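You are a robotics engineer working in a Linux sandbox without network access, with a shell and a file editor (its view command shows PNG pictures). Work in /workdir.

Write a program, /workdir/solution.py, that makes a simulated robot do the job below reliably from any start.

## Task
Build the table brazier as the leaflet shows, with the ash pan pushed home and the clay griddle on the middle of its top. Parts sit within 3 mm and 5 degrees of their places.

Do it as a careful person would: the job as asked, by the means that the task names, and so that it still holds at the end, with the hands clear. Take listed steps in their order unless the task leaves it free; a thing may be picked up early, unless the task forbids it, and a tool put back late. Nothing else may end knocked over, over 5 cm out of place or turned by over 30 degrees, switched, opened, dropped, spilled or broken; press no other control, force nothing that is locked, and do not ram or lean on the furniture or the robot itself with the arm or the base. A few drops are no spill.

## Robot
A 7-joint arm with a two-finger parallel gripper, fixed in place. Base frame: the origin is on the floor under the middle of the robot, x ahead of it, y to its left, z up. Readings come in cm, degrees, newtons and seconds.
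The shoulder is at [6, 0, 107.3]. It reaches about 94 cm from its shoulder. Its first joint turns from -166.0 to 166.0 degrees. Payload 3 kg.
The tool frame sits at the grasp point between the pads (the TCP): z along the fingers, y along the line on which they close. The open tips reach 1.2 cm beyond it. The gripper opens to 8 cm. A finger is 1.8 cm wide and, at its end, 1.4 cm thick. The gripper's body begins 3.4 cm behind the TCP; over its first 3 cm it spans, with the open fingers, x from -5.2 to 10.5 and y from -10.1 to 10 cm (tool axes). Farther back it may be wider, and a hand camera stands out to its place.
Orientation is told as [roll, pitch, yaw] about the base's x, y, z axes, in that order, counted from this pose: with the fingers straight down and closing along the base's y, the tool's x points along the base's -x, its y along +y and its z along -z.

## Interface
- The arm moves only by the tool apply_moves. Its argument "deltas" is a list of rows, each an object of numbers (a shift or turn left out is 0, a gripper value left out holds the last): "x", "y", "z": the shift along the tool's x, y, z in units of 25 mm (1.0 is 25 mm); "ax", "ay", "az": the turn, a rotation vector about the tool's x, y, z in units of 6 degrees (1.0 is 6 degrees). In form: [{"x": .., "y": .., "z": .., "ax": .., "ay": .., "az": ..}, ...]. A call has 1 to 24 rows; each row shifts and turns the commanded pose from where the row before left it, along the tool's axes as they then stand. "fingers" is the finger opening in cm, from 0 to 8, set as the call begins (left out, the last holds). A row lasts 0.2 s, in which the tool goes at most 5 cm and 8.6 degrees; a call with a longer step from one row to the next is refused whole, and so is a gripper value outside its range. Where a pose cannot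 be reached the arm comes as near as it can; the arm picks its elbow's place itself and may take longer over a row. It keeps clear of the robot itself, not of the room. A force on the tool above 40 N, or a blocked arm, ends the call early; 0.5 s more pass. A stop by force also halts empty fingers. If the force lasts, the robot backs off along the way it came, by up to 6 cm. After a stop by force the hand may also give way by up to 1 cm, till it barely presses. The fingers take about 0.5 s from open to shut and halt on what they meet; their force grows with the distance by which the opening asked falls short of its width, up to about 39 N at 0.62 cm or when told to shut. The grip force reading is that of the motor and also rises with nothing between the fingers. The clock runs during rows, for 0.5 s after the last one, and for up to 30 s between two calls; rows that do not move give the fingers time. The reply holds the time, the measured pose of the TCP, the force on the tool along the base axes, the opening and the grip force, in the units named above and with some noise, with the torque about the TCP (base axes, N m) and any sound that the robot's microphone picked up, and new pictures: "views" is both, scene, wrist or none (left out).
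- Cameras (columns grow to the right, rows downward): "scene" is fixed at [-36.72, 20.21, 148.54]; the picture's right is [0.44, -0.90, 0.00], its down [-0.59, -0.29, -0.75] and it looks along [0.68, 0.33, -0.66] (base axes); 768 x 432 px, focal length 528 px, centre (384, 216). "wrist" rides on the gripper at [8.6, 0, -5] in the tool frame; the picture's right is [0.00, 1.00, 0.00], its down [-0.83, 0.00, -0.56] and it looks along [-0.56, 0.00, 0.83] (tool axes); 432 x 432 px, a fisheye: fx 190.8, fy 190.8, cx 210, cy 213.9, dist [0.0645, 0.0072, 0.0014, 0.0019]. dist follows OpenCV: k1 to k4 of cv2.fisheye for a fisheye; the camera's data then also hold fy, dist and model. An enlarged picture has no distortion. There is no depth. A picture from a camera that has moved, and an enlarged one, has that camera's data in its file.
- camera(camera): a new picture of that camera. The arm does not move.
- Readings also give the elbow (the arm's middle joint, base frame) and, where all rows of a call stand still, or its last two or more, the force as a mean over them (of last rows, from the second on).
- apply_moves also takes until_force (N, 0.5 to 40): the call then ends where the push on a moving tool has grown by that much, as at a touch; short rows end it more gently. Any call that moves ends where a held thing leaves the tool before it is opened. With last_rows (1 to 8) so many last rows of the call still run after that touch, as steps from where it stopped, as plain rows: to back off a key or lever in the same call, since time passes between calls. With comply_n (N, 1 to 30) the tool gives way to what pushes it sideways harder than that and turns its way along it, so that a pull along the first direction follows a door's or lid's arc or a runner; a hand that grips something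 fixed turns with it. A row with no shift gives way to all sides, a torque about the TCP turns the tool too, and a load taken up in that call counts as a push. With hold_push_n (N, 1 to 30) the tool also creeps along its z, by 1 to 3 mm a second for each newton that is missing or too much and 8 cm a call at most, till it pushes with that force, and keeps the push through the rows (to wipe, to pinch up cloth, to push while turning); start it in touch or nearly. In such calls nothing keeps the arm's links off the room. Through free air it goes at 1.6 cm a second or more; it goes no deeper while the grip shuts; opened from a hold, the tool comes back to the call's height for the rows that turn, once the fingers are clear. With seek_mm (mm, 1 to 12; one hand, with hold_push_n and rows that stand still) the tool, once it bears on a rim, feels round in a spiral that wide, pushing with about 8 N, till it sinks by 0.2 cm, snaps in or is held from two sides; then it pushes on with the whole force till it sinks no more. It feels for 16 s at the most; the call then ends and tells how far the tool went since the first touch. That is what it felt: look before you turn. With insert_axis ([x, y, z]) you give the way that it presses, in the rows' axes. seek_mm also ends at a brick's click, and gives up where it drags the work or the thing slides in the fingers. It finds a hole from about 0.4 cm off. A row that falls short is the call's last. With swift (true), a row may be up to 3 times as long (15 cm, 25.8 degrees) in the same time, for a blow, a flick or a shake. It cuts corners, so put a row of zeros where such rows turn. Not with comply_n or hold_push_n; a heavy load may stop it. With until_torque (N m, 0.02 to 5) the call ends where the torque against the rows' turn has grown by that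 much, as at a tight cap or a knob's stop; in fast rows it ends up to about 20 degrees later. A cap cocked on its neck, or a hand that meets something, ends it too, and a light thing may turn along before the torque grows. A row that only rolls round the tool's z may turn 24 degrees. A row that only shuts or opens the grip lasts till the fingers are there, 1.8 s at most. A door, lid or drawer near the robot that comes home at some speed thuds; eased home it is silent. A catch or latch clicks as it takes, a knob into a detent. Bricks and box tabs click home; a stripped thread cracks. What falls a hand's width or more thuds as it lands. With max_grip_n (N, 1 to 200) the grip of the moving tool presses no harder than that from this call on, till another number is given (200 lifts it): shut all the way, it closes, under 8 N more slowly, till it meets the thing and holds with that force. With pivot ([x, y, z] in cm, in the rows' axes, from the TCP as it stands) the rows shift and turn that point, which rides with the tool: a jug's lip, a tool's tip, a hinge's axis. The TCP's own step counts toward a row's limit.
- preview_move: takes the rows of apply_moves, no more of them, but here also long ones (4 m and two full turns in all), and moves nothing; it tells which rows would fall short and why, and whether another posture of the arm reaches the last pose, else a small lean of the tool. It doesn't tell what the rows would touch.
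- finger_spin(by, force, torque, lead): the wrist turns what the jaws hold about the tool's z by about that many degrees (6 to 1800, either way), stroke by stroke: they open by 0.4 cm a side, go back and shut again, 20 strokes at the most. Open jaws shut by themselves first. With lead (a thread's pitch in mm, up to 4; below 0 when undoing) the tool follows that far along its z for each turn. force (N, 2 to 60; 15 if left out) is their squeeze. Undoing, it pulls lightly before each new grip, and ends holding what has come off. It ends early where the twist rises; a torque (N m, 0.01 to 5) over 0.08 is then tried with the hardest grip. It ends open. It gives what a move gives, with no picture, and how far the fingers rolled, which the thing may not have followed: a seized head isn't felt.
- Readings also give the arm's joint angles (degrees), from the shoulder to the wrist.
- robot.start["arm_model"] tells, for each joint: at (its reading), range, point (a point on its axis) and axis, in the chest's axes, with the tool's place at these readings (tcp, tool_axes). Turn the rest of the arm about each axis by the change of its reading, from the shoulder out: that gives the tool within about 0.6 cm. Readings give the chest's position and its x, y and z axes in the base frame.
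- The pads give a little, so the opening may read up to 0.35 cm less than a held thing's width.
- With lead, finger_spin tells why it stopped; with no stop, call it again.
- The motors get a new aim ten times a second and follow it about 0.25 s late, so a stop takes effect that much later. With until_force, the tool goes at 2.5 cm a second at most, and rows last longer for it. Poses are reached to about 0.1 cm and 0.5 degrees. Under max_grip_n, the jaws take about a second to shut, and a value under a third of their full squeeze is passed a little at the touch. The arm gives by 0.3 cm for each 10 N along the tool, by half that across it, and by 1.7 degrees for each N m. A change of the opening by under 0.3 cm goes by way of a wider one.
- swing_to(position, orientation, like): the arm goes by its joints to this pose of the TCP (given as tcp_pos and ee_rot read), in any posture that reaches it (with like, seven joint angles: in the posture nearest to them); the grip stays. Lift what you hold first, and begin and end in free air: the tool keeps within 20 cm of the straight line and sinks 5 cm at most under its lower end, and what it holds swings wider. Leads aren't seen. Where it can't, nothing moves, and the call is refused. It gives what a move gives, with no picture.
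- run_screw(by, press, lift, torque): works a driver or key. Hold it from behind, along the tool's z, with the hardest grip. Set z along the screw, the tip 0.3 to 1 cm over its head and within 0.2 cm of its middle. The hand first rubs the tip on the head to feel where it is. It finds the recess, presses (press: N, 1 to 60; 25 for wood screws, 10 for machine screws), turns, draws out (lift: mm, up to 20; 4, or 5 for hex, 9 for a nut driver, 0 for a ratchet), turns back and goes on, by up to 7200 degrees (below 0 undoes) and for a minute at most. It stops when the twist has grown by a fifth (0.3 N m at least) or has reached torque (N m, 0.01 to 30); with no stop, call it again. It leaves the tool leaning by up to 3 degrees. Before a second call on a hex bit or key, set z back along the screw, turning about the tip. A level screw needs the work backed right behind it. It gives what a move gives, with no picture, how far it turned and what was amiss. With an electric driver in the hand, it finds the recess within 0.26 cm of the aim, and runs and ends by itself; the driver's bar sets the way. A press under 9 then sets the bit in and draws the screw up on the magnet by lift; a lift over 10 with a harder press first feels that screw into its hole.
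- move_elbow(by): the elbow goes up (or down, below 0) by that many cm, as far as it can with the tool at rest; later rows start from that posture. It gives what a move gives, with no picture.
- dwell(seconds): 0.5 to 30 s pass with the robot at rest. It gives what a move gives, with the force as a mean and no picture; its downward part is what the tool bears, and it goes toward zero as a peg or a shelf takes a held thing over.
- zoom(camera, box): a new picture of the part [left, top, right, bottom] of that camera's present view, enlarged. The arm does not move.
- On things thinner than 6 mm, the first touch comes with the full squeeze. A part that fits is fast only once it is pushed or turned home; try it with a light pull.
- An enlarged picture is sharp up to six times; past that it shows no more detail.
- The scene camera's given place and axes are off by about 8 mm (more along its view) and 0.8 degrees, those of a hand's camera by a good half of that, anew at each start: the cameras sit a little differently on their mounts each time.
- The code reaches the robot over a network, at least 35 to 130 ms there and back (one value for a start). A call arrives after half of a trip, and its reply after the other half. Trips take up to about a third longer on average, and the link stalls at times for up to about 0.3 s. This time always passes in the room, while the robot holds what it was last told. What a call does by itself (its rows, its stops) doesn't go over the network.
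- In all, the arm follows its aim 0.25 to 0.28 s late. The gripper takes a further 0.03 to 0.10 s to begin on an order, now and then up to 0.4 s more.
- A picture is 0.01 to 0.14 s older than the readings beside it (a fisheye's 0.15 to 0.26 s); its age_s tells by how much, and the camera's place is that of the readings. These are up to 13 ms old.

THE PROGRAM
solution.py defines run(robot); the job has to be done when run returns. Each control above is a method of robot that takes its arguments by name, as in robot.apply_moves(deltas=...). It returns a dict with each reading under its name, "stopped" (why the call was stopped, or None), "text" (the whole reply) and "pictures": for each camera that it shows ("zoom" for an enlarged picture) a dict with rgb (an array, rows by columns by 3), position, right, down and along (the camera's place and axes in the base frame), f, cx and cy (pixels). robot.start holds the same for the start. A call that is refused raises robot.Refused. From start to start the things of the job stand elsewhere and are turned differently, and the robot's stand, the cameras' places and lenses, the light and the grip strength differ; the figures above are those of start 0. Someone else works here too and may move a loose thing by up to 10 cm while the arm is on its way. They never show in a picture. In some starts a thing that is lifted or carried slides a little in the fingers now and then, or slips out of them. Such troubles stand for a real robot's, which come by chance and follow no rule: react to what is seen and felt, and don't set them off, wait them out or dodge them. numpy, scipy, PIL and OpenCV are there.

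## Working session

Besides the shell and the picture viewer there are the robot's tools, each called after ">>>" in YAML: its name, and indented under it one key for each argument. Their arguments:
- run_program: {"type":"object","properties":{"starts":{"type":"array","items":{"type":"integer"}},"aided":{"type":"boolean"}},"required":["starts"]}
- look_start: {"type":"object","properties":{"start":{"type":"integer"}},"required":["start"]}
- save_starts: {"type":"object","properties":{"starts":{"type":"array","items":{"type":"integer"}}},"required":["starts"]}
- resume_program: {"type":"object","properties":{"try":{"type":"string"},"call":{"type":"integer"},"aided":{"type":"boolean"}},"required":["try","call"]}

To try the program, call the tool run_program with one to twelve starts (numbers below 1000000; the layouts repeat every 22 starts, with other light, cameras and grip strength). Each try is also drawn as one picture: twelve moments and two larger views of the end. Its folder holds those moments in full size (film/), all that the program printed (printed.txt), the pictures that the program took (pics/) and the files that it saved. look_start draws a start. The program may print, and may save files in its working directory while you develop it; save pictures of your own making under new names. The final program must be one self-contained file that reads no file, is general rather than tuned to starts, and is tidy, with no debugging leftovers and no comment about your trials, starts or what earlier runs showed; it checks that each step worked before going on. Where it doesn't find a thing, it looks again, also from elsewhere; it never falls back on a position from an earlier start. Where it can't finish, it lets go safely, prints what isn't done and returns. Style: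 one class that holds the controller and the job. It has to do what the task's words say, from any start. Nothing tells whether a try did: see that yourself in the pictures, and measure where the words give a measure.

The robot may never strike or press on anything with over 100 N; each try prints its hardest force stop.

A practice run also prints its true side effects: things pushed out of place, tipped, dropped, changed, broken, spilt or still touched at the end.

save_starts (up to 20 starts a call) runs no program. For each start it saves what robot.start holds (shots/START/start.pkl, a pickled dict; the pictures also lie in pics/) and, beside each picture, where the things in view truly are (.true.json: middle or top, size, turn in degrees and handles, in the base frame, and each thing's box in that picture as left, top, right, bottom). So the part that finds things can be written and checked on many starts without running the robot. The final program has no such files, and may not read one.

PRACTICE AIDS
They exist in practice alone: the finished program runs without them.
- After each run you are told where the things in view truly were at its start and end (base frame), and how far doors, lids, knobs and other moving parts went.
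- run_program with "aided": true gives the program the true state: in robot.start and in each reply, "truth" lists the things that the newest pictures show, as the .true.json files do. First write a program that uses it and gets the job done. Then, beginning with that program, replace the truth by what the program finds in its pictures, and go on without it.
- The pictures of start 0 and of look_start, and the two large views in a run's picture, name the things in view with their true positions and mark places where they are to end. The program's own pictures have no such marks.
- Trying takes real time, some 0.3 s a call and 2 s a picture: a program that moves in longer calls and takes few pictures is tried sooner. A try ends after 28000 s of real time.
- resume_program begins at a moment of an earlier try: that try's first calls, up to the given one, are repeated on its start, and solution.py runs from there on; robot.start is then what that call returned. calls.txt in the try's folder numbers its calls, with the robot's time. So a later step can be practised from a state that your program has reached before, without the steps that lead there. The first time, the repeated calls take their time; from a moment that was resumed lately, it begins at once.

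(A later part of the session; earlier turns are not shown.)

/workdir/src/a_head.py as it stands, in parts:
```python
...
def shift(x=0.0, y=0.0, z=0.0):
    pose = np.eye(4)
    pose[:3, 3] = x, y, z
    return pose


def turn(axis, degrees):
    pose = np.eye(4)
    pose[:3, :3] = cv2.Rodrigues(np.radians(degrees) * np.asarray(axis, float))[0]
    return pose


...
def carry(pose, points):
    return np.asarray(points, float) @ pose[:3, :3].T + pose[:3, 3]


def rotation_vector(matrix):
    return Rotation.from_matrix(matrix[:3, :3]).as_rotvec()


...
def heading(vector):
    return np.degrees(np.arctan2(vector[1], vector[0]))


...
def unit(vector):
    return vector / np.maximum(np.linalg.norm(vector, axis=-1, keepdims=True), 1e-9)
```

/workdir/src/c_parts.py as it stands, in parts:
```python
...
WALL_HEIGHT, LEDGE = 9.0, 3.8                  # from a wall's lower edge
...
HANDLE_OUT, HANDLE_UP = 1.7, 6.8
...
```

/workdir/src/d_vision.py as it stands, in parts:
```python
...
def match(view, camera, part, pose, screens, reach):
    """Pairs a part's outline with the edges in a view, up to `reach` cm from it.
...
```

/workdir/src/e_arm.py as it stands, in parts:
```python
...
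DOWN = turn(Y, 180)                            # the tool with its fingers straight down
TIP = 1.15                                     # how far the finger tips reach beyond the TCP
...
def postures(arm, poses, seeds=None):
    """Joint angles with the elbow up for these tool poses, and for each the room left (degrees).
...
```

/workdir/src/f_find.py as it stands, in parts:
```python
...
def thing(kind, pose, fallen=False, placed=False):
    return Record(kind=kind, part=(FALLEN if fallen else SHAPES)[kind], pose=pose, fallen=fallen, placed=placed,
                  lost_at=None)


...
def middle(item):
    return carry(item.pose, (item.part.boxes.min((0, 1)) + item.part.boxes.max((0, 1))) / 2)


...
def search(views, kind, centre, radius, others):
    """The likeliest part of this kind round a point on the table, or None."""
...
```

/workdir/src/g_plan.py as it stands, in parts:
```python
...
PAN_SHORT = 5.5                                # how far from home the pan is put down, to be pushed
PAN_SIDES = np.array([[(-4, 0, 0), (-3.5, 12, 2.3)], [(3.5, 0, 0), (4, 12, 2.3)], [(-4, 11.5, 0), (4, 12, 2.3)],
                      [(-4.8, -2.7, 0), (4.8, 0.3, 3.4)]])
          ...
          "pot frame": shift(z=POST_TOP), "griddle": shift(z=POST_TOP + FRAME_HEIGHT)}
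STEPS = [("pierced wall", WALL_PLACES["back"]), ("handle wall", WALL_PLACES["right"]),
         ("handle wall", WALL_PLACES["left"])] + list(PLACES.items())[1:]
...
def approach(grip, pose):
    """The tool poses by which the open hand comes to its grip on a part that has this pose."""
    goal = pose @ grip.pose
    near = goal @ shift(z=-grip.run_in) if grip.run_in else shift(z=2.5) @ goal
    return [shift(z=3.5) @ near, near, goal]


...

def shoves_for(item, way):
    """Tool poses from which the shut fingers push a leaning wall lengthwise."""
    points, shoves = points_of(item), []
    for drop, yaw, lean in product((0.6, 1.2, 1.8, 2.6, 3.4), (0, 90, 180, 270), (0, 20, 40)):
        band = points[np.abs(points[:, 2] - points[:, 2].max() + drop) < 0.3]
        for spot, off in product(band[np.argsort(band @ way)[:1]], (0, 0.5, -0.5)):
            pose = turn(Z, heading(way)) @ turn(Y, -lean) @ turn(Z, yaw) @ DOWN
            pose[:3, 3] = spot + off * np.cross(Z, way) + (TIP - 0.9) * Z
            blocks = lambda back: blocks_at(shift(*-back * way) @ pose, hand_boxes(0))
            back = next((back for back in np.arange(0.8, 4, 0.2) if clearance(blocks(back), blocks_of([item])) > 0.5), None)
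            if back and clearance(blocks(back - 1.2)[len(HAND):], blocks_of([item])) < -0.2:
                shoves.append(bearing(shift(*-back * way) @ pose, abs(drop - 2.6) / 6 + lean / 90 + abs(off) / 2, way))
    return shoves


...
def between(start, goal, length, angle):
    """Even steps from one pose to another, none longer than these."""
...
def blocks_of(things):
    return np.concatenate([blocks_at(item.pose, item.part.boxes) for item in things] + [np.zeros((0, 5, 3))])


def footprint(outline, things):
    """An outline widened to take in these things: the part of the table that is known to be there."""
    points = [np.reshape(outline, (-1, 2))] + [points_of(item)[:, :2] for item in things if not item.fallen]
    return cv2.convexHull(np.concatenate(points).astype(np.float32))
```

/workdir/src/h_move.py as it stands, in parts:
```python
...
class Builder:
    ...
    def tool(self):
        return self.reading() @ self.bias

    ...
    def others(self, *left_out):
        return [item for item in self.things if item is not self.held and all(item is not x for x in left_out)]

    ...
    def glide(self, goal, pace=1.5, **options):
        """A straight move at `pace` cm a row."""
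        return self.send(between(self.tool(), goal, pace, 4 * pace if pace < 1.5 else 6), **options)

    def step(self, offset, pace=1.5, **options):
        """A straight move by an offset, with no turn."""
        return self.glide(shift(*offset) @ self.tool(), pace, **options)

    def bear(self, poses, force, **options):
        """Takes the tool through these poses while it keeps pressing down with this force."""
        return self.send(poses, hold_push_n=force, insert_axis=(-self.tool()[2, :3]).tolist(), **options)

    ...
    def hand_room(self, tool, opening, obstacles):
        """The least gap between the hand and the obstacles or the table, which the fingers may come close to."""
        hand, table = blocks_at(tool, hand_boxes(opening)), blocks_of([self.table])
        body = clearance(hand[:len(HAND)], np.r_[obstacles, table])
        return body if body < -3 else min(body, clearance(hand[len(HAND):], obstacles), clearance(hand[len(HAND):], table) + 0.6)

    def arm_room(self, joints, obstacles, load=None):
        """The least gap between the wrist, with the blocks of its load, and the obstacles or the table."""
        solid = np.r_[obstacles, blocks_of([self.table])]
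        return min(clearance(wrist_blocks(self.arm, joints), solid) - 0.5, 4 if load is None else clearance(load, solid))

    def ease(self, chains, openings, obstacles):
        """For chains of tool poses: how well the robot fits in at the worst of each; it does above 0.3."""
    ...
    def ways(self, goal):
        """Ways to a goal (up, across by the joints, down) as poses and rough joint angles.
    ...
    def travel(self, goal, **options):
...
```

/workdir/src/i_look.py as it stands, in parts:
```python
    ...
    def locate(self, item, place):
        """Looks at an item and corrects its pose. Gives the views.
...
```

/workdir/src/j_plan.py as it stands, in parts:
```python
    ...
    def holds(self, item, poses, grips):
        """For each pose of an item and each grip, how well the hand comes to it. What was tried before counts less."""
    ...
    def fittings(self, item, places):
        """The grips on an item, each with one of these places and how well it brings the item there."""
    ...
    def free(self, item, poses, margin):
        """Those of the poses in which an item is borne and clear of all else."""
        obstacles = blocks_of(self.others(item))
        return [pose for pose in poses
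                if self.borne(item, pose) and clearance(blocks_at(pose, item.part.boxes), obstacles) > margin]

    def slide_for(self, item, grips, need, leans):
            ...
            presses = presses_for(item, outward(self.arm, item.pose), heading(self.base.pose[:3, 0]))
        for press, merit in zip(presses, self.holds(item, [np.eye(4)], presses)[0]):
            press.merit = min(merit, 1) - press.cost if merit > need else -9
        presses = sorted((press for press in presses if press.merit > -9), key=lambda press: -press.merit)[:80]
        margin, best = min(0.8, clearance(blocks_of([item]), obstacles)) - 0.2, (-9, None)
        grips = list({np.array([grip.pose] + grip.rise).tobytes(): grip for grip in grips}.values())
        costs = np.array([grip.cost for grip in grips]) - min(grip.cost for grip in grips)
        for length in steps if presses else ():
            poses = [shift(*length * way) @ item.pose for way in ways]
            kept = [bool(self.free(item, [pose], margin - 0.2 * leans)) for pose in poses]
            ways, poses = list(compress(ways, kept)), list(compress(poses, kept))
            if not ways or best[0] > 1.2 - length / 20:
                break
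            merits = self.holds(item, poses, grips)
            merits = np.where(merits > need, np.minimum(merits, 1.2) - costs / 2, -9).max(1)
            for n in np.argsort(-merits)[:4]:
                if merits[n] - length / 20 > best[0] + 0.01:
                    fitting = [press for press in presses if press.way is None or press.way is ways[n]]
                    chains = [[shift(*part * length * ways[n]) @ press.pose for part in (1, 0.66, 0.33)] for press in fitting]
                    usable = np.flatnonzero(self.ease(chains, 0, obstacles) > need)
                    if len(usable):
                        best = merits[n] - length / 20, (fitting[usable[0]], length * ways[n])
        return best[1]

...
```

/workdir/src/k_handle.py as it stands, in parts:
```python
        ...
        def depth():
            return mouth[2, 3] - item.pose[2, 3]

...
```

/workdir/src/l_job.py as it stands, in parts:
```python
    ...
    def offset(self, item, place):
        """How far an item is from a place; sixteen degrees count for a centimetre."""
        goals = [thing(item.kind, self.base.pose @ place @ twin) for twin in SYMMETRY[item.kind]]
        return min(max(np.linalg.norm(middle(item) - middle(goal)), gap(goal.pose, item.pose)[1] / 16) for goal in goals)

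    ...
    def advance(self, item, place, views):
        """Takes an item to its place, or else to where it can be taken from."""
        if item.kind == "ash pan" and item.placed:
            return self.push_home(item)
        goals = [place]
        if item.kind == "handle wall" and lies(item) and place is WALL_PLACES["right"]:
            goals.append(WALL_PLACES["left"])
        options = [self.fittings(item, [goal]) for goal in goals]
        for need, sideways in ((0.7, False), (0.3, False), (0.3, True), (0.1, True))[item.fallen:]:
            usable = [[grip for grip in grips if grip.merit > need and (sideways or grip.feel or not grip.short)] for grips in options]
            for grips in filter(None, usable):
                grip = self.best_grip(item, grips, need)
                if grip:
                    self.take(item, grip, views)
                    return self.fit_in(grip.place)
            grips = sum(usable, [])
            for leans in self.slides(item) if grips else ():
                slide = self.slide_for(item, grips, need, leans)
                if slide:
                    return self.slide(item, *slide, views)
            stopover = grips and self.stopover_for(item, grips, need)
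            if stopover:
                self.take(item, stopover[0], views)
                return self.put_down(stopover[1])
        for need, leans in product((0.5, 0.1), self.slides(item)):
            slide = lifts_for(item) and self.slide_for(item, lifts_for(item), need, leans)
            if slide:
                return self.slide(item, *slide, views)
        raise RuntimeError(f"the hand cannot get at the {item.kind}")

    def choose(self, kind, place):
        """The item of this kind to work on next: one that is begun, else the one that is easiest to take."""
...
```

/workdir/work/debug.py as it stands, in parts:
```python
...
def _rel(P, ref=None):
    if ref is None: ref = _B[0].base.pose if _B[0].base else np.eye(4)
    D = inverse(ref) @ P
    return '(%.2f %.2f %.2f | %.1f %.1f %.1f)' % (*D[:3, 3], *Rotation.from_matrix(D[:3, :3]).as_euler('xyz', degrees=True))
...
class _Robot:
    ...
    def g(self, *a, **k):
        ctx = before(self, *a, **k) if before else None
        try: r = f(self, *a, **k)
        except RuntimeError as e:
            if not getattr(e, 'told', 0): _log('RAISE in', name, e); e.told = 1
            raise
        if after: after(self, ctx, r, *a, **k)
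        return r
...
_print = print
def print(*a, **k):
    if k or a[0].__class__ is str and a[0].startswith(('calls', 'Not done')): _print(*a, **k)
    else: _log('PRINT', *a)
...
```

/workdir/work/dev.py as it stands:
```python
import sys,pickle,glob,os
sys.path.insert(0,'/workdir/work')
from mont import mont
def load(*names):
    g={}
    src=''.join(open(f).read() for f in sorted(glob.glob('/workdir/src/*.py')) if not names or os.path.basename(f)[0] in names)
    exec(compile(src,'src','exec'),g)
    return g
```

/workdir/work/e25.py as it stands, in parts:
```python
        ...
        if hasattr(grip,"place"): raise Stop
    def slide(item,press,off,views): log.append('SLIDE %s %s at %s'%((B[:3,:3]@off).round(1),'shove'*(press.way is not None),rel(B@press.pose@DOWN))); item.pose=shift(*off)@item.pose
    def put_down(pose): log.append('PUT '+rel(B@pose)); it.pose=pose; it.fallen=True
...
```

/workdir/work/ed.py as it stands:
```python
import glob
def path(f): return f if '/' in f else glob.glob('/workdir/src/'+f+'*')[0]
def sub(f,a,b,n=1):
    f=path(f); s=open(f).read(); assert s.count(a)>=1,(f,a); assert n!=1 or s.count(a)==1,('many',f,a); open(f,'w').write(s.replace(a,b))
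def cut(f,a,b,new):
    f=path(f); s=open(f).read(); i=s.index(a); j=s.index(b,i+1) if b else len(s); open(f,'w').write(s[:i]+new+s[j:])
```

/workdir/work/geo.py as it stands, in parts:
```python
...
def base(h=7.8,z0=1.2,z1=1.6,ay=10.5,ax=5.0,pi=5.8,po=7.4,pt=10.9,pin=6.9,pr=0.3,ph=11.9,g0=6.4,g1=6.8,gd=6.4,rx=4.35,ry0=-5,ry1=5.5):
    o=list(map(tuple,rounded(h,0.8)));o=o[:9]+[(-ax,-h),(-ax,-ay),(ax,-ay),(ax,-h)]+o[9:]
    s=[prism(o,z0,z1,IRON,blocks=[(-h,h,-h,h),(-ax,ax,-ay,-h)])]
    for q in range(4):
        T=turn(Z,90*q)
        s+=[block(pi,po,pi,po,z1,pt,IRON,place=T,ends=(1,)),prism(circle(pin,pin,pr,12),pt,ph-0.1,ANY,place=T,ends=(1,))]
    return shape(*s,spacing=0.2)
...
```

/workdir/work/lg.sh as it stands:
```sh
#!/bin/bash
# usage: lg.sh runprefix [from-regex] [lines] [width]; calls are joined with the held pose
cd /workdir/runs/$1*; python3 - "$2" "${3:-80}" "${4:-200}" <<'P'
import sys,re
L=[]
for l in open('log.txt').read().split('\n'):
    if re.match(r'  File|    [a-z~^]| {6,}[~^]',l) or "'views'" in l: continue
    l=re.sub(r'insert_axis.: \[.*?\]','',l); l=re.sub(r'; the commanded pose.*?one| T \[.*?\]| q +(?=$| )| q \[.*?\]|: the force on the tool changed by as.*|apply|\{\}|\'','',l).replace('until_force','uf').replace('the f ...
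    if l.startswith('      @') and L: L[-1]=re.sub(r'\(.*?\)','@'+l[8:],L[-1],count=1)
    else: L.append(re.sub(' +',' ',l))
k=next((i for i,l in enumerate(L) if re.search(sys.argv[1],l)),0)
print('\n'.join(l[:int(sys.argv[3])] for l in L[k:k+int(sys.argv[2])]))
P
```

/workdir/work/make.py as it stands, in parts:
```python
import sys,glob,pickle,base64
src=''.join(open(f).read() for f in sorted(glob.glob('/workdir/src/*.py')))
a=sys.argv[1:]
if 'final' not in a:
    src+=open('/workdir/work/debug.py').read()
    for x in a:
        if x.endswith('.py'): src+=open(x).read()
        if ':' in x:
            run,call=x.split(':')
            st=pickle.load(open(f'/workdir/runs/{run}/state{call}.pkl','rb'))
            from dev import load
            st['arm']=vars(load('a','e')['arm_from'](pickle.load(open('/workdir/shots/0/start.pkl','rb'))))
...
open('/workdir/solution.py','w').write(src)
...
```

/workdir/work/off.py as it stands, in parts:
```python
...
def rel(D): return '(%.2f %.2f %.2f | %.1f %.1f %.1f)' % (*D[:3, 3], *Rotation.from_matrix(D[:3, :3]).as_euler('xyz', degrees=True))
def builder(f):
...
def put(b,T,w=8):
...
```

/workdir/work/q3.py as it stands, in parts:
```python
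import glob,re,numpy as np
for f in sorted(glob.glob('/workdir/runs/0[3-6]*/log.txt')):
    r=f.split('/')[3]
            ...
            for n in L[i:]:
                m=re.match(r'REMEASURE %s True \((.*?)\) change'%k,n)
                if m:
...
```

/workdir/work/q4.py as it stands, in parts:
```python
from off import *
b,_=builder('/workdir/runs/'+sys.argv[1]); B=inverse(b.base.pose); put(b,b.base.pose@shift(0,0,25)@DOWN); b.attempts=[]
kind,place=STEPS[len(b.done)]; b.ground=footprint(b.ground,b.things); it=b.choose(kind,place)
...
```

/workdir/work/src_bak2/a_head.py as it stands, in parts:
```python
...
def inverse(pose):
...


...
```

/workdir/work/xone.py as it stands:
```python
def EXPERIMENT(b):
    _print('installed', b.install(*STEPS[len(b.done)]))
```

```bash
cd /workdir/work; cat > q5.py <<'E'
from off import *
b,_=builder('/workdir/runs/'+sys.argv[1]); B=inverse(b.base.pose); put(b,b.base.pose@shift(0,0,25)@DOWN); b.attempts=[]
kind,place=STEPS[len(b.done)]; b.ground=footprint(b.ground,b.things); it=b.choose(kind,place)
allg=b.fittings(it,[place]); grips=[g for g in allg if g.merit>0.1 and not g.short]
grips=list({np.array([g.pose]+g.rise).tobytes():g for g in grips}.values()); print(len(grips),len(allg)); t=time.time()
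c=middle(it); print(carry(B,c))
print('        ',*['%3d'%x for x in range(-10,13,1)])
for yaw in (-24,-12,0,8,20):
  for y in (0,-1,-2):
    row=[]
    for x in range(-10,13,1):
        p=shift(*b.base.pose[:3,:3]@(x,y,0))@shift(*c)@turn(Z,yaw)@shift(*-c)@it.pose
        row.append('%3d'%(10*max(b.holds(it,[p],grips).max(),0)) if b.free(it,[p],0.0) else '  .')
    print('%4d%4d'%(yaw,y),*row)
p=shift(*b.base.pose[:3,:3]@(-6,0,0))@it.pose; m=b.holds(it,[p],grips)[0]; g=grips[np.argmax(m)]
for T in [p@g.rise[-1]]+approach(g,p): print(rel(B@T@DOWN),[(t.kind,round(b.hand_room(T,g.opening,blocks_of([t])),1)) for t in b.others(it)[:3]],'arm %.1f'%b.arm_room(postures(b.arm,T)[0][0],blocks_of(b.others(it))))
E
python3 q5.py 063_start524/state81.pkl
```

```text
27 54
[ 1.35894112 14.60350795  1.5865815 ]
         -10  -9  -8  -7  -6  -5  -4  -3  -2  -1   0   1   2   3   4   5   6   7   8   9  10  11  12
 -24   0   4   4   4   4   4   4   3   0   0   1   3   4   4   4   4   4   4   4   4   4   .   .   .
 -24  -1   .   2   2   3   5   2   1   0   0   0   0   0   0   0   1   2   3   5   7   9   .   .   .
 -24  -2   .   3   3   5   5   5   4   4   4   4   .   .   .   5   3   3   4   5   5   5   .   .   .
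 -12   0   .   4   4   4   4   4   4   4   4   4   4   4   4   4   4   4   4   4   3   3   2   .   .
 -12  -1   .   4   4   4   4   4   6   6   6   6   6   6   5   4   4   4   4   4   4   3   2   .   .
 -12  -2   .   6   5   5   5   5   5   5   5   5   5   5   5   5   5   5   5   4   4   3   2   .   .
   0   0   .   .   4   4   4   4   4   3   1   0   0   1   1   0   0   0   0   0   0   0   0   0   0
   0  -1   .   .   2   2   0   0   0   0   0   0   0   1   1   1   0   0   0   0   0   0   0   0   .
   0  -2   .   .   3   3   4   .   .   .   .   2   2   2   1   1   0   0   0   0   .   .   .   .   .
   8   0   .   .   .   .   .   .   .   .   .   .   .   .   .   .   .   .   .   .   .   .   .   .   .
   8  -1   .   .   1   0   0   0   .   .   0   0   0   0   0   0   0   0   0   0   0   .   .   0   0
   8  -2   .   .   2   .   .   .   .   .   .   .   .   .   .   .   .   .   .   .   .   .   .   0   .
  20   0   .   .   .   .   .   .   .   .   .   .   .   .   .   .   .   .   .   .   .   .   .   .   .
  20  -1   .   .   4   .   .   .   .   .   .   .   .   .   .   .   .   .   .   .   .   .   0   0   0
  20  -2   .   .   .   .   .   .   .   .   .   .   .   .   .   .   .   .   .   .   .   .   .   0   0
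(-5.00 16.28 7.43 | -0.3 30.0 -77.9) [('base', 0.9), ('leaflet', 4.0), ('pot frame', 4.0)] arm 2.0
(-5.05 16.49 8.69 | -0.2 17.4 -77.8) [('base', 2.4), ('leaflet', 3.4), ('pot frame', 4.0)] arm 3.5
(-5.05 16.49 5.19 | -0.2 17.4 -77.8) [('base', 1.5), ('leaflet', 1.7), ('pot frame', 4.0)] arm 3.5
(-5.05 16.49 2.69 | -0.2 17.4 -77.8) [('base', 1.0), ('leaflet', 0.4), ('pot frame', 1.9)] arm 2.4
```

```bash
cd /workdir/work; cat > q6.py <<'E'
from off import *
num=lambda s:[float(x) for x in s.replace('|','').split()]
def P(v): 
    p=shift(*v[:3]); p[:3,:3]=Rotation.from_euler('xyz',v[3:],degrees=True).as_matrix(); return p
rows=[]
for f in sorted(glob.glob('/workdir/runs/0[3-6]*/log.txt')):
    r=f.split('/')[3]
    if r[:3]<'040': continue
    L=open(f).read().split('\n')
    for i,l in enumerate(L):
        m=re.match(r'SLIDE (.*) \((.*?)\) \[(.*?)\] *$',l)
        if not m: continue
        k=m.group(1); ps=[]; hp=[]; bad=False
        for n in L[i+1:]:
            if n.startswith(('PRINT','SLIDE','TAKE')): break
            q=re.match(r'REMEASURE %s True \((.*?)\) change'%k,n)
            if q and (len(ps)==0 or hp): ps.append(P(num(q.group(1))))
            if 'hold_push' in n: hp.append(P(num(re.search(r'\} \((.*?)\)',n).group(1))))
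            if len(ps)==2: break
        if len(ps)<2 or len(hp)<2: continue
        a,c=ps; off=np.array(num(m.group(3))); tip=carry(hp[0]@DOWN,TIP*Z); com=middle(thing(k,a))
        if k=='handle wall': com=carry(a,(0,0,4.6))
        D=c@inverse(a); rot=np.degrees(rotation_vector(D)[2]); moved=carry(D,tip)-tip
        lever=np.cross(tip-com,off)[2]; Ln=np.linalg.norm(off)
        rows.append((k,Ln,moved@off/Ln,lever,rot,r,inverse(a)[:3,:3]@(tip-com)))
for k in set(x[0] for x in rows):
    R=[x for x in rows if x[0]==k]; A=np.array([x[1:5] for x in R])
    g=np.polyfit(A[:,0],A[:,1],1) if len(R)>2 else 0; kk=A[:,2]@A[:,3]/(A[:,2]@A[:,2])
    print(k,len(R),'moved fit',np.round(g,2),'rot/lever %.2f'%kk,'resid %.1f of %.1f'%(np.std(A[:,3]-kk*A[:,2]),np.std(A[:,3])))
    if 'wall' in k:
        for x in R: print('   L %.0f moved %.1f lever %.1f rot %.1f'%x[1:5],x[5][:3]+x[5][-4:],x[6].round(1))
E
python3 q6.py
```

```text
grate 54 moved fit [ 0.8  -0.45] rot/lever -0.67 resid 40.0 of 40.4
handle wall 70 moved fit [ 0.96 -0.69] rot/lever 0.28 resid 42.4 of 42.6
   L 2 moved 1.3 lever 2.9 rot 0.8 040t304 [-0.2  2.5  3.1]
   L 4 moved 3.3 lever 12.3 rot 4.7 040t304 [-0.   2.5  2.9]
   L 4 moved 3.1 lever 13.1 rot 0.5 040t304 [-0.2  2.5  2.8]
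   L 2 moved 1.8 lever 8.0 rot 1.2 040t304 [4.1 0.5 1.7]
   L 2 moved 1.7 lever -2.8 rot -2.0 041t400 [-0.4  1.8  1.5]
   L 12 moved 11.1 lever -33.9 rot -3.2 041t400 [0.  1.3 2.8]
   L 2 moved 0.7 lever 1.0 rot 0.6 041t400 [-0.1  1.9  2.3]
   L 2 moved 1.4 lever -4.7 rot -1.2 041t400 [-0.   2.   2.3]
   L 2 moved 1.7 lever 3.2 rot 1.2 041t403 [0.1 1.9 2. ]
   L 2 moved 1.3 lever 1.3 rot 2.7 041t404 [0.5 2.  1.6]
   L 2 moved -4.3 lever -0.7 rot -160.6 041t404 [-0.4  2.   1.4]
   L 2 moved 1.6 lever -3.8 rot -0.9 041t408 [0.  1.9 2.1]
   L 2 moved 1.7 lever 3.6 rot 1.9 041t410 [-0.6  1.8  1.4]
   L 16 moved 14.9 lever 11.8 rot 1.1 046t108 [-0.1  0.3  0.7]
   L 2 moved 1.7 lever -1.8 rot -0.3 046t111 [0.1 1.9 2.1]
   L 4 moved 4.1 lever -15.3 rot -1.1 046t303 [-4.3  0.5  1.5]
   L 8 moved 7.2 lever 14.5 rot -19.5 046t400 [-1.6 -0.3  1.1]
   L 2 moved 1.7 lever -2.6 rot -0.4 046t400 [ 1.4 -0.4  1.2]
   L 4 moved -0.9 lever -1.3 rot -152.6 046t404 [0.3 1.9 1.4]
   L 4 moved 1.1 lever 1.3 rot 165.0 046t404 [0.1 2.  2.2]
   L 6 moved 5.5 lever -2.1 rot 4.0 046t404 [0.3 2.  1.4]
   L 4 moved 3.4 lever 2.3 rot 4.1 046t404 [0.1 2.  2.2]
   L 4 moved 0.4 lever 0.9 rot -160.5 046t404 [-0.   1.9  2.2]
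   L 4 moved 3.3 lever 2.3 rot 4.6 046t404 [0.1 1.9 2.2]
   L 4 moved 3.5 lever 0.2 rot 4.7 046t404 [0.1 1.9 2.2]
   L 4 moved 0.9 lever -1.2 rot -160.4 046t404 [-0.1  1.9  2.2]
   L 4 moved 3.4 lever -4.4 rot 5.0 046t404 [0.1 1.9 2.2]
   L 2 moved 1.4 lever -3.7 rot -0.6 046t408 [0.  1.9 2.1]
   L 10 moved 9.2 lever -10.6 rot -15.1 046t408 [ 1.1 -0.2  1.6]
   L 2 moved 1.3 lever 3.1 rot 1.0 051t310 [-0.1  2.   2.2]
   L 2 moved 1.5 lever -3.6 rot -1.3 051t408 [0.  1.9 2. ]
   L 2 moved 1.5 lever -3.1 rot -1.2 051t408 [-0.1  1.9  2.1]
   L 2 moved 1.2 lever 1.8 rot 1.8 051t408 [-0.   1.9  2. ]
   L 12 moved 10.9 lever 23.0 rot 10.6 056t400 [-1.7 -0.4  1.1]
   L 4 moved 3.9 lever -15.7 rot -1.4 059t501 [-4.3  0.5  1.6]
   L 4 moved 3.4 lever 13.9 rot 2.0 059t502 [-0.4  2.4  3. ]
   L 4 moved 3.4 lever 13.1 rot 4.6 059t502 [-0.2  2.4  2.9]
   L 2 moved 1.6 lever 5.0 rot 1.2 059t502 [0.  1.8 2.1]
   L 14 moved 13.0 lever 47.2 rot 11.3 059t504 [-0.1  2.5  2.8]
   L 2 moved 2.0 lever -7.1 rot -0.6 059t505 [-4.5  0.6  1.6]
   L 2 moved 1.5 lever 2.2 rot 2.2 059t506 [0.  2.  2.1]
   L 2 moved -0.2 lever 4.6 rot 4.1 059t506 [0.2 2.2 3.1]
   L 2 moved 1.8 lever -4.6 rot -1.0 059t506 [-4.3  0.5  1.7]
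   L 4 moved 3.6 lever -2.1 rot 0.8 059t507 [-0.   1.9  2.2]
   L 2 moved 1.8 lever 3.0 rot 1.1 059t508 [-0.1  1.9  2.1]
   L 4 moved 1.9 lever 8.1 rot 7.1 059t509 [0.  2.  2.1]
   L 2 moved 1.5 lever 4.3 rot 2.4 059t509 [0.  1.9 1.9]
   L 2 moved 1.5 lever -2.4 rot -2.6 059t510 [-0.5  1.9  1.3]
   L 2 moved 1.7 lever 4.0 rot 2.9 062t513 [-0.1  1.9  2.1]
   L 2 moved 1.5 lever 1.6 rot -0.5 062t514 [0.4 1.9 1.4]
   L 2 moved 1.4 lever -1.8 rot 2.0 062t514 [-0.4  1.9  1.4]
   L 4 moved 3.7 lever 0.0 rot 7.5 062t514 [-0.   1.9  2.2]
   L 2 moved 1.6 lever -0.4 rot 4.5 062t514 [0.1 1.9 2.3]
   L 2 moved 1.5 lever -3.9 rot -0.7 062t518 [-0.1  1.9  2.1]
   L 2 moved 1.5 lever 3.5 rot 1.5 062t520 [-0.5  1.7  1.4]
   L 2 moved 1.8 lever 3.3 rot 0.5 062t520 [-4.8  0.4  1.4]
   L 4 moved 3.5 lever 3.0 rot 2.9 062t522 [-0.2  1.9  2.2]
   L 4 moved 4.0 lever -16.1 rot -1.6 062t523 [-4.5  0.4  1.6]
   L 2 moved 1.5 lever 6.8 rot 2.0 063t524 [-0.1  2.5  2.9]
   L 2 moved 1.6 lever 2.7 rot 2.0 063t524 [-0.3  2.4  2.9]
   L 4 moved 3.3 lever 12.2 rot 3.3 063t524 [-0.4  2.4  2.8]
   L 8 moved 7.3 lever -25.7 rot -6.5 063t524 [-0.3  2.4  2.8]
   L 4 moved 3.4 lever 13.0 rot 4.0 063t524 [-0.1  2.4  2.9]
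   L 2 moved 1.9 lever -0.0 rot 0.5 063t527 [1.2 0.7 0.5]
   L 4 moved 3.1 lever 1.6 rot 4.2 063t528 [0.  1.9 2.1]
   L 4 moved 3.6 lever -2.3 rot 0.4 063t529 [-0.1  1.9  2.2]
   L 2 moved 1.5 lever 3.2 rot 0.8 063t530 [0.  1.9 2.1]
   L 4 moved 2.6 lever 8.6 rot 4.5 063t531 [0.1 1.9 2.2]
   L 2 moved 1.6 lever 5.1 rot 0.9 063t531 [-0.   1.9  2.2]
   L 2 moved 1.6 lever 3.2 rot 0.9 063t535 [-0.   1.9  2.1]
ash pan 3 moved fit [ 0.99 -0.34] rot/lever 1.98 resid 0.6 of 8.0
draught wall 3 moved fit [0.81 0.28] rot/lever 0.00 resid 0.1 of 0.1
   L 4 moved 3.5 lever -4.7 rot -0.1 051t301 [0.8 0.8 2.3]
   L 6 moved 5.1 lever -2.7 rot -0.1 055t301 [0.7 0.8 2.4]
   L 8 moved 6.8 lever -17.9 rot 0.0 058t301 [0.9 0.8 2.4]
```

```bash
cd /workdir/work; cat > xtw.py <<'E'
def EXPERIMENT(b):
    kind, place = STEPS[len(b.done)]
    it = b.choose(kind, place)
    for opening, dx, ang in ((2.0, -3, -12), (2.0, 3, 0), (0.0, -3, 10), (2.0, 2, -10)):
        views = b.locate(it, place); before = it.pose
        spot = carry(it.pose, (0, HANDLE_OUT, HANDLE_UP)) + 0.2 * Z
        opts = []
        for yaw, tilt in product((90, -90), (0, 10, -10, 20, -20, 30, -30)):
            pose = turn(Z, heading(it.pose[:3, 0]) + yaw) @ DOWN @ turn(Y, tilt)
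            tips = carry(pose, [(x, y, TIP) for x in (-0.9, 0.9) for y in (-1.4, 1.4)]); depth = tips[:, 2]
            pose[:3, 3] = spot - (tips[depth < depth.min() + 0.05].mean(0) + tips.mean(0)) / 2
            opts.append(pose)
        m = b.ease([[p] for p in opts], opening, blocks_of(b.others(it))); goal = opts[np.argmax(m)]
        b.travel(shift(z=5) @ goal, fingers=opening)
        b.glide(shift(z=0.8) @ goal, 0.8, until_force=5); b.step(-1.6 * Z, 0.1, until_force=4)
        b.bear([b.tool()] * 3, 7)
        T = b.tool(); off = b.base.pose[:3, 0] * dx
        b.bear(between(T, shift(*spot + off) @ turn(Z, ang) @ shift(*-spot) @ T, 0.4, 2), 7)
        b.step(4 * Z, 1.0, until_force=10)
        b.locate(it, place); D = it.pose @ inverse(before)
        _print('open', opening, 'merit %.1f' % m.max(), _rel(goal @ DOWN), 'asked', dx, ang, 'got', ((carry(D, spot) - spot) @ b.base.pose[:3, :3]).round(1), round(np.degrees(rotation_vector(D)[2]), 1))
E
python3 make.py 063_start524:81 xtw.py
```

```text
2270 lines
```

>>> resume_program:
  try: "063_start524"
  call: 81

```text
start 524: the program ran to its end; ended at 296 s after 53 calls; force stops 0; side effects: none; picture: runs/067_start524/film.png
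truly, at the start (base frame, cm): pierced wall middle [52.9, 48.4, 79.3], turned 0.0 degrees; handle wall middle [52.9, 51.7, 79.3], turned 0.0 degrees; handle wall middle [34.8, 70.0, 75.5], turned -167.0 degrees; draught wall middle [52.8, 45.1, 79.3], turned 0.0 degrees; ash pan middle [70.0, 47.8, 75.7], turned -27.0 degrees; fire grate middle [57.9, 67.5, 75.5], turned -88.0 degrees; pot frame middle [11.0, 67.5, 75.0], turned 0.0 degrees; clay griddle middle [13.0, 49.0, 75.5], turned 20.0 degrees; brazier base middle [33.5, 54.1, 79.9], turned 0.0 degrees; wall rack middle [52.9, 51.2, 75.1], turned 0.0 degrees
truly, at the end (base frame, cm): pierced wall middle [33.6, 62.0, 80.3], turned 0.0 degrees; handle wall middle [40.2, 55.5, 80.3], turned -90.0 degrees; handle wall middle [32.7, 70.9, 75.5], turned -174.0 degrees; draught wall middle [52.8, 45.1, 79.3], turned 0.0 degrees; ash pan middle [70.0, 47.8, 75.7], turned -27.0 degrees; fire grate middle [57.9, 67.5, 75.5], turned -88.0 degrees; pot frame middle [11.0, 67.5, 75.0], turned 0.0 degrees; clay griddle middle [13.0, 49.0, 75.5], turned 20.0 degrees; brazier leaflet middle [36.5, 85.4, 87.3], turned 0.0 degrees; brazier base middle [33.5, 54.2, 79.9], turned 0.0 degrees; wall rack middle [52.9, 51.2, 75.1], turned 0.0 degrees; ring bracket middle [-11.1, 57.6, 75.7], turned 4.0 degrees
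open 2.0 merit 0.3 (0.77 17.17 3.74 | 0.0 20.0 -77.4) asked -3 -12 got [-2.6  0.4 -0. ] -1.8
open 2.0 merit 0.5 (-1.79 17.60 3.71 | 0.0 20.0 -79.2) asked 3 0 got [2.4 0.3 0.1] -3.6
open 0.0 merit 0.4 (0.58 17.83 3.67 | -0.0 0.0 97.2) asked -3 10 got [-2.5  0.1 -0. ] 1.7
open 2.0 merit 0.5 (-1.96 17.90 3.71 | -0.0 0.0 99.0) asked 2 -10 got [ 1.   0.1 -0. ] -3.3
calls 134 t 295.5 real 77 cpu 24
```

```bash
cd /workdir/work; grep -n 'ROUND\|^SLIDE\|^TAKE' ../runs/059_start502/log.txt | sed -n 3,14p | cut -c1-110; cat > q7.py <<'E'
from off import *
for f in sys.argv[1:]:
  b,_=builder('/workdir/runs/'+f); B=inverse(b.base.pose); put(b,b.base.pose@shift(0,0,25)@DOWN); b.attempts=[]
  kind,place=STEPS[len(b.done)]; b.ground=footprint(b.ground,b.things); it=b.choose(kind,place); print(f,rel(B@it.pose))
  allg=b.fittings(it,[place]); grips=[g for g in allg if g.merit>0.3 and not g.short]
  grips=list({np.array([g.pose]+g.rise).tobytes():g for g in grips}.values())
  c=carry(it.pose,(0,0,4.6)); tip=carry(it.pose,(0,HANDLE_OUT,HANDLE_UP))
  print('        ',*['%3d'%x for x in range(-10,13,1)])
  for k in (0.27,0.37,0.5):
   for y in (0,-1,-2):
    row=[]
    for x in range(-10,13,1):
        off=b.base.pose[:3,:3]@(x,y,0)
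        p=shift(*off+tip)@turn(Z,k*np.cross(tip-c,off)[2]*1.3)@shift(*-tip)@it.pose
        row.append('%3d'%(10*max(b.holds(it,[p],grips).max(),0)) if b.free(it,[p],0.0) else '  .')
    print('%4.2f%4d'%(k,y),*row)
E
python3 q7.py 063_start524/state81.pkl
```

```text
101:ROUND call 56
108:ROUND call 59
112:TAKE handle wall (0.00 -0.00 8.30 | 0.0 -0.0 180.0) open 1.3 scoop 0 short 0.0
143:ROUND call 84
149:ROUND call 87
153:SLIDE handle wall (0.75 17.52 3.92 | -0.0 20.0 -90.0) [-4.  0. -0.] 
163:ROUND call 99
168:SLIDE handle wall (-2.61 17.76 3.95 | -0.0 20.0 -90.0) [-3.5 -2.   0. ] 
178:ROUND call 112
183:SLIDE handle wall (-5.56 15.83 3.68 | 0.0 0.0 60.0) [-1.9 -0.5  0. ] 
192:ROUND call 124
196:TAKE handle wall (-0.00 1.81 7.16 | -0.0 60.0 90.0) open 6.800000000000001 scoop 54 short 0.0
063_start524/state81.pkl (2.29 10.30 2.54 | 104.6 -0.2 -167.8)
         -10  -9  -8  -7  -6  -5  -4  -3  -2  -1   0   1   2   3   4   5   6   7   8   9  10  11  12
0.27   0   .   .   .   2   2   2   1   0   0   0   0   2   2   2   1   1   1   1   1   1   0   0   .
0.27  -1   .   .   1   0   0   0   0   0   0   0   0   2   2   2   2   2   1   1   1   1   1   .   .
0.27  -2   .   .   2   .   .   .   .   .   2   2   2   2   2   2   2   1   1   1   1   1   1   .   .
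0.37   0   .   .   .   .   .   1   0   0   0   0   0   2   2   2   2   2   2   2   2   2   2   .   .
0.37  -1   .   .   0   0   0   0   0   0   0   0   0   2   2   2   2   2   2   2   3   3   3   .   .
0.37  -2   .   .   1   .   .   .   .   .   .   2   2   2   2   2   2   2   2   2   2   3   3   .   .
0.50   0   .   .   .   .   .   .   0   0   0   0   0   2   2   3   3   3   4   4   4   4   4   .   .
0.50  -1   .   0   0   0   0   0   0   0   0   0   0   2   3   3   3   3   3   3   4   4   5   .   .
0.50  -2   .   0   .   .   .   .   .   .   .   1   2   2   2   3   3   3   4   4   4   5   5   .   .
```

```bash
cd /workdir/work; cat > p1.py <<'E'
from ed import *
sub('g','''def shoves_for(item, way):''','''def dragged(item, press, offset):
    """An item's pose after a slide by this offset. A wall borne on at its handle veers, as its middle lags behind."""
    tip = carry(press.pose, TIP * Z)
    veers = item.kind == "handle wall" and press.way is None and carry(inverse(item.pose), tip)[1] > 1
    angle = veers * VEER * np.cross(tip - carry(item.pose, WALL_HEIGHT / 2 * Z), offset)[2]
    return shift(*offset + tip) @ turn(Z, angle) @ shift(*-tip) @ item.pose


def shoves_for(item, way):''')
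sub('g','''PAN_SIDES =''','''LAG, VEER = 0.6, 0.33                          # of a slid part: cm behind the fingers, degrees for each cm of way and lever
PAN_SIDES =''')
sub('j','poses = [shift(*length * way) @ item.pose for way in ways]','poses = [dragged(item, presses[0], length * way) for way in ways]')
sub('j','''                    chains = [[shift(*part * length * ways[n]) @ press.pose for part in (1, 0.66, 0.33)] for press in fitting]
''','''                    offset = (length + LAG * (not leans)) * ways[n]
                    chains = [[shift(*part * offset) @ press.pose for part in (1, 0.66, 0.33)] for press in fitting]
''')
sub('j','(fitting[usable[0]], length * ways[n])','(fitting[usable[0]], offset)')
sub('/workdir/work/e25.py','item.pose=shift(*off)@item.pose','item.pose=dragged(item,press,off-unit(off)*LAG*(press.way is None))')
E
python3 p1.py; python3 e25.py 063_start524/state81.pkl 059_start502/state87.pkl 063_start524/state93.pkl  063_start524/state106.pkl 063_start524/state119.pkl 063_start524/state132.pkl 063_start524/state150.pkl; python3 make.py 063_start524:81 xone.py
```

```text
063_start524/state81.pkl [('(2.29 10.30 2.54 | 104.6 -0.2 -167.8)', True)]
   7s SLIDE [ 1.3 -2.3  0. ]  at (0.81 17.60 4.06 | 0.0 20.0 -90.0) TAKE (-0.00 1.81 7.16 | -0.0 60.0 90.0) open 6.8 scoop 54 short 0.0 cost 0.21 merit 0.2
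059_start502/state87.pkl [('(2.50 10.64 2.14 | 105.4 0.5 -167.5)', True)]
   7s SLIDE [ 2.5 -0.7  0. ]  at (0.76 17.88 3.56 | -0.0 20.0 -60.0) TAKE (-0.00 1.90 7.25 | -0.0 60.0 90.0) open 6.8 scoop 62 short 0.0 cost 0.32 merit 0.3
063_start524/state93.pkl [('(0.44 10.31 2.45 | 104.8 -0.3 -167.4)', True)]
   3s SLIDE [ 0.7 -2.5  0. ]  at (-1.09 17.60 3.95 | 0.0 20.0 -90.0) TAKE (-0.00 1.81 7.16 | -0.0 60.0 90.0) open 6.8 scoop 54 short 0.0 cost 0.21 merit 0.3
063_start524/state106.pkl [('(0.48 8.63 2.45 | 104.6 -0.3 -165.4)', True)]
   4s TAKE (-0.00 1.81 7.16 | -0.0 60.0 90.0) open 6.8 scoop 54 short 0.0 cost 0.21 merit 0.2
063_start524/state119.pkl [('(-2.92 10.01 2.46 | 104.9 -0.1 -163.4)', True)]
   3s SLIDE [-2.6  0.  -0. ]  at (-4.93 17.17 3.94 | 0.0 20.0 -90.0) TAKE (-0.00 1.90 7.25 | -0.0 60.0 90.0) open 6.8 scoop 62 short 0.0 cost 0.37 merit 0.3
063_start524/state132.pkl [('(6.02 10.30 2.44 | 104.6 -0.2 -160.1)', True)]
   1s TAKE (-0.00 1.90 7.25 | -0.0 60.0 90.0) open 6.8 scoop 62 short 0.0 cost 0.32 merit 0.4
063_start524/state150.pkl [('(1.94 9.12 2.47 | 105.3 -0.2 -162.6)', True)]
   4s the hand cannot get at the handle wall
2261 lines
```

>>> resume_program:
  try: "063_start524"
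  call: 81

```text
start 524: the program ran to its end; ended at 282 s after 50 calls; force stops 0; side effects: none; picture: runs/068_start524/film.png
truly, at the start (base frame, cm): pierced wall middle [52.9, 48.4, 79.3], turned 0.0 degrees; handle wall middle [52.9, 51.7, 79.3], turned 0.0 degrees; handle wall middle [34.8, 70.0, 75.5], turned -167.0 degrees; draught wall middle [52.8, 45.1, 79.3], turned 0.0 degrees; ash pan middle [70.0, 47.8, 75.7], turned -27.0 degrees; fire grate middle [57.9, 67.5, 75.5], turned -88.0 degrees; pot frame middle [11.0, 67.5, 75.0], turned 0.0 degrees; clay griddle middle [13.0, 49.0, 75.5], turned 20.0 degrees; brazier base middle [33.5, 54.1, 79.9], turned 0.0 degrees; wall rack middle [52.9, 51.2, 75.1], turned 0.0 degrees
truly, at the end (base frame, cm): pierced wall middle [33.6, 62.1, 80.3], turned 0.0 degrees; handle wall middle [40.2, 55.5, 80.3], turned -90.0 degrees; handle wall middle [26.8, 55.6, 80.3], turned 90.0 degrees; draught wall middle [52.8, 45.1, 79.3], turned 0.0 degrees; ash pan middle [70.0, 47.8, 75.7], turned -27.0 degrees; fire grate middle [57.9, 67.5, 75.5], turned -88.0 degrees; pot frame middle [11.0, 67.5, 75.0], turned 0.0 degrees; clay griddle middle [13.0, 49.0, 75.5], turned 20.0 degrees; brazier base middle [33.5, 54.2, 79.9], turned 0.0 degrees; brazier leaflet middle [36.5, 85.4, 87.3], turned 0.0 degrees; wall rack middle [52.9, 51.2, 75.1], turned 0.0 degrees; ring bracket middle [-11.1, 57.6, 75.7], turned 4.0 degrees; hinge fork middle [-10.7, 47.5, 76.8], turned 0.0 degrees
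installed True
calls 131 t 281.9 real 72 cpu 20
```

```bash
cd /workdir; work/lg.sh 068_start524 'ROUND' 200 150 | grep -E '^(SLIDE|REMEASURE handle|TAKE|PRINT|SIGHT)|STOP' | cut -c1-150
```

```text
REMEASURE handle wall True (2.30 10.30 2.48 | 105.4 -0.2 -167.4) change (-0.01 -0.06 0.01 | 0.9 0.4 -0.1) d001_re_handle_wall
SLIDE handle wall (0.77 17.59 3.89 | 0.0 20.0 -90.0) [ 0.7 -2.5 0. ] 
REMEASURE handle wall True (2.31 10.28 2.45 | 104.7 -0.3 -167.4) change (-0.00 -0.03 -0.01 | -0.7 -0.0 0.0) d002_re_handle_wall
 #91 t190.4 11 {uf: 4} (0.69 17.53 3.94 | 0.0 20.7 -90.1) F [-0.1, -1.3, 1.2] w 0.0 20.0 STOP 8
REMEASURE handle wall True (3.04 8.68 2.48 | 105.4 -0.1 -165.3) change (-0.20 0.20 0.66 | 0.7 2.0 -0.7) d003_re_handle_wall
TAKE handle wall (-0.00 1.81 7.16 | -0.0 60.0 90.0) open 6.800000000000001 scoop 54 short 0.0
REMEASURE handle wall True (3.05 8.65 2.46 | 104.5 -0.1 -165.3) change (0.00 -0.03 -0.02 | -0.9 0.0 0.0) d004_re_handle_wall
SIGHT handle wall base (-0.00 0.00 0.00 | 0.0 0.0 0.0) item (1.08 15.95 3.69 | 21.9 -0.0 -165.9) from grip (-0.10 -0.02 0.12 | -0.4 7.4 0.4) [0.88/212
SIGHT handle wall base (-0.01 0.04 -0.01 | 0.0 -0.0 -0.1) item (-6.53 0.01 11.87 | 12.7 -0.6 90.0) from grip (-0.23 -0.00 0.24 | -0.1 7.6 0.8) [0.94/2
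 #117 t254.7 10 {uf: 3} @(-6.64 0.09 10.92 | 13.0 -0.1 89.9) F [0.0, 0.4, -2.1] w 5.17 26.9 STOP 8
 #122 t265.2 18 {uf: 6} @(-6.54 0.08 3.83 | -0.0 0.2 89.7) F [0.6, -0.1, -2.6] w 5.17 27.4 STOP 16
 #125 t269.6 9 {uf: 4} @(-6.56 0.08 2.00 | -0.0 0.2 89.8) F [-0.8, -1.7, -2.3] w 5.16 26.7 STOP 4
REMEASURE handle wall True (-6.57 0.07 1.99 | -0.2 -0.2 89.8) change (0.07 -0.03 0.19 | -0.2 -0.2 -0.2) d007_re_handle_wall
```

```bash
cd /workdir/work; python3 - <<'E'
from ed import *
sub('l','(0.3, True), (0.1, True))[item.fallen:]','(0.3, True), (0.1, True), (0.02, True))[item.fallen:]')
E
python3 e25.py 063_start524/state150.pkl; python3 make.py; cat sm.sh
```

```text
063_start524/state150.pkl [('(1.94 9.12 2.47 | 105.3 -0.2 -162.6)', True)]
   9s SLIDE [2.3 1.3 0. ]  at (-0.15 16.26 3.90 | 0.0 20.0 -90.0) SLIDE [-6.6  0.  -0. ]  at (0.91 14.67 2.77 | 0.0 10.0 -90.0) TAKE (-0.00 1.90 7.25 | -0.0 60.0 90.0) open 6.8 scoop 62 short 0.0 cost 0.32 merit 0.4
2258 lines
#!/bin/bash
# summary of runs
for p in "$@"; do for d in /workdir/runs/$p*; do echo "== $(basename $d) $(tail -1 $d/printed.txt)"; python3 - $d <<'P'
import sys,re
out=[];n=0
for l in open(sys.argv[1]+'/log.txt'):
    m=re.match(r' +#(\d+)',l)
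    if m: n=int(m[1])
    if l.startswith('INSTALL'): out.append('| '+l[8:].split(' call')[0].split()[0][:5]+'@%s'%l.split('call ')[1].split()[0])
    elif l.startswith('TAKE'): out.append('T')
    elif l.startswith('SWEEP'): out.append('w'+l.split()[1][0])
    elif l.startswith('SLIDE'): out.append('slide')
    elif l.startswith('SIGHT'): out.append('s')
    elif l.startswith('SPOT') and '[]' not in l: out.append('spot'+l[l.index('['):].strip())
    elif l.startswith('REMEASURE') and 'False' in l: out.append('lost')
    elif l.startswith('RAISE'): out.append('<%d %s>'%(n,l[9:].strip()))
    elif l.startswith('   route'): out.append('route'+l.split()[1])
    elif re.match(r'\w*Error|\w*Refused',l): out.append(l.strip()[:200])
    if m and re.search('thud|above 40|blocked',l): out.append('!%d'%n)
print(' '.join(out)[:900])
P
done; done
```

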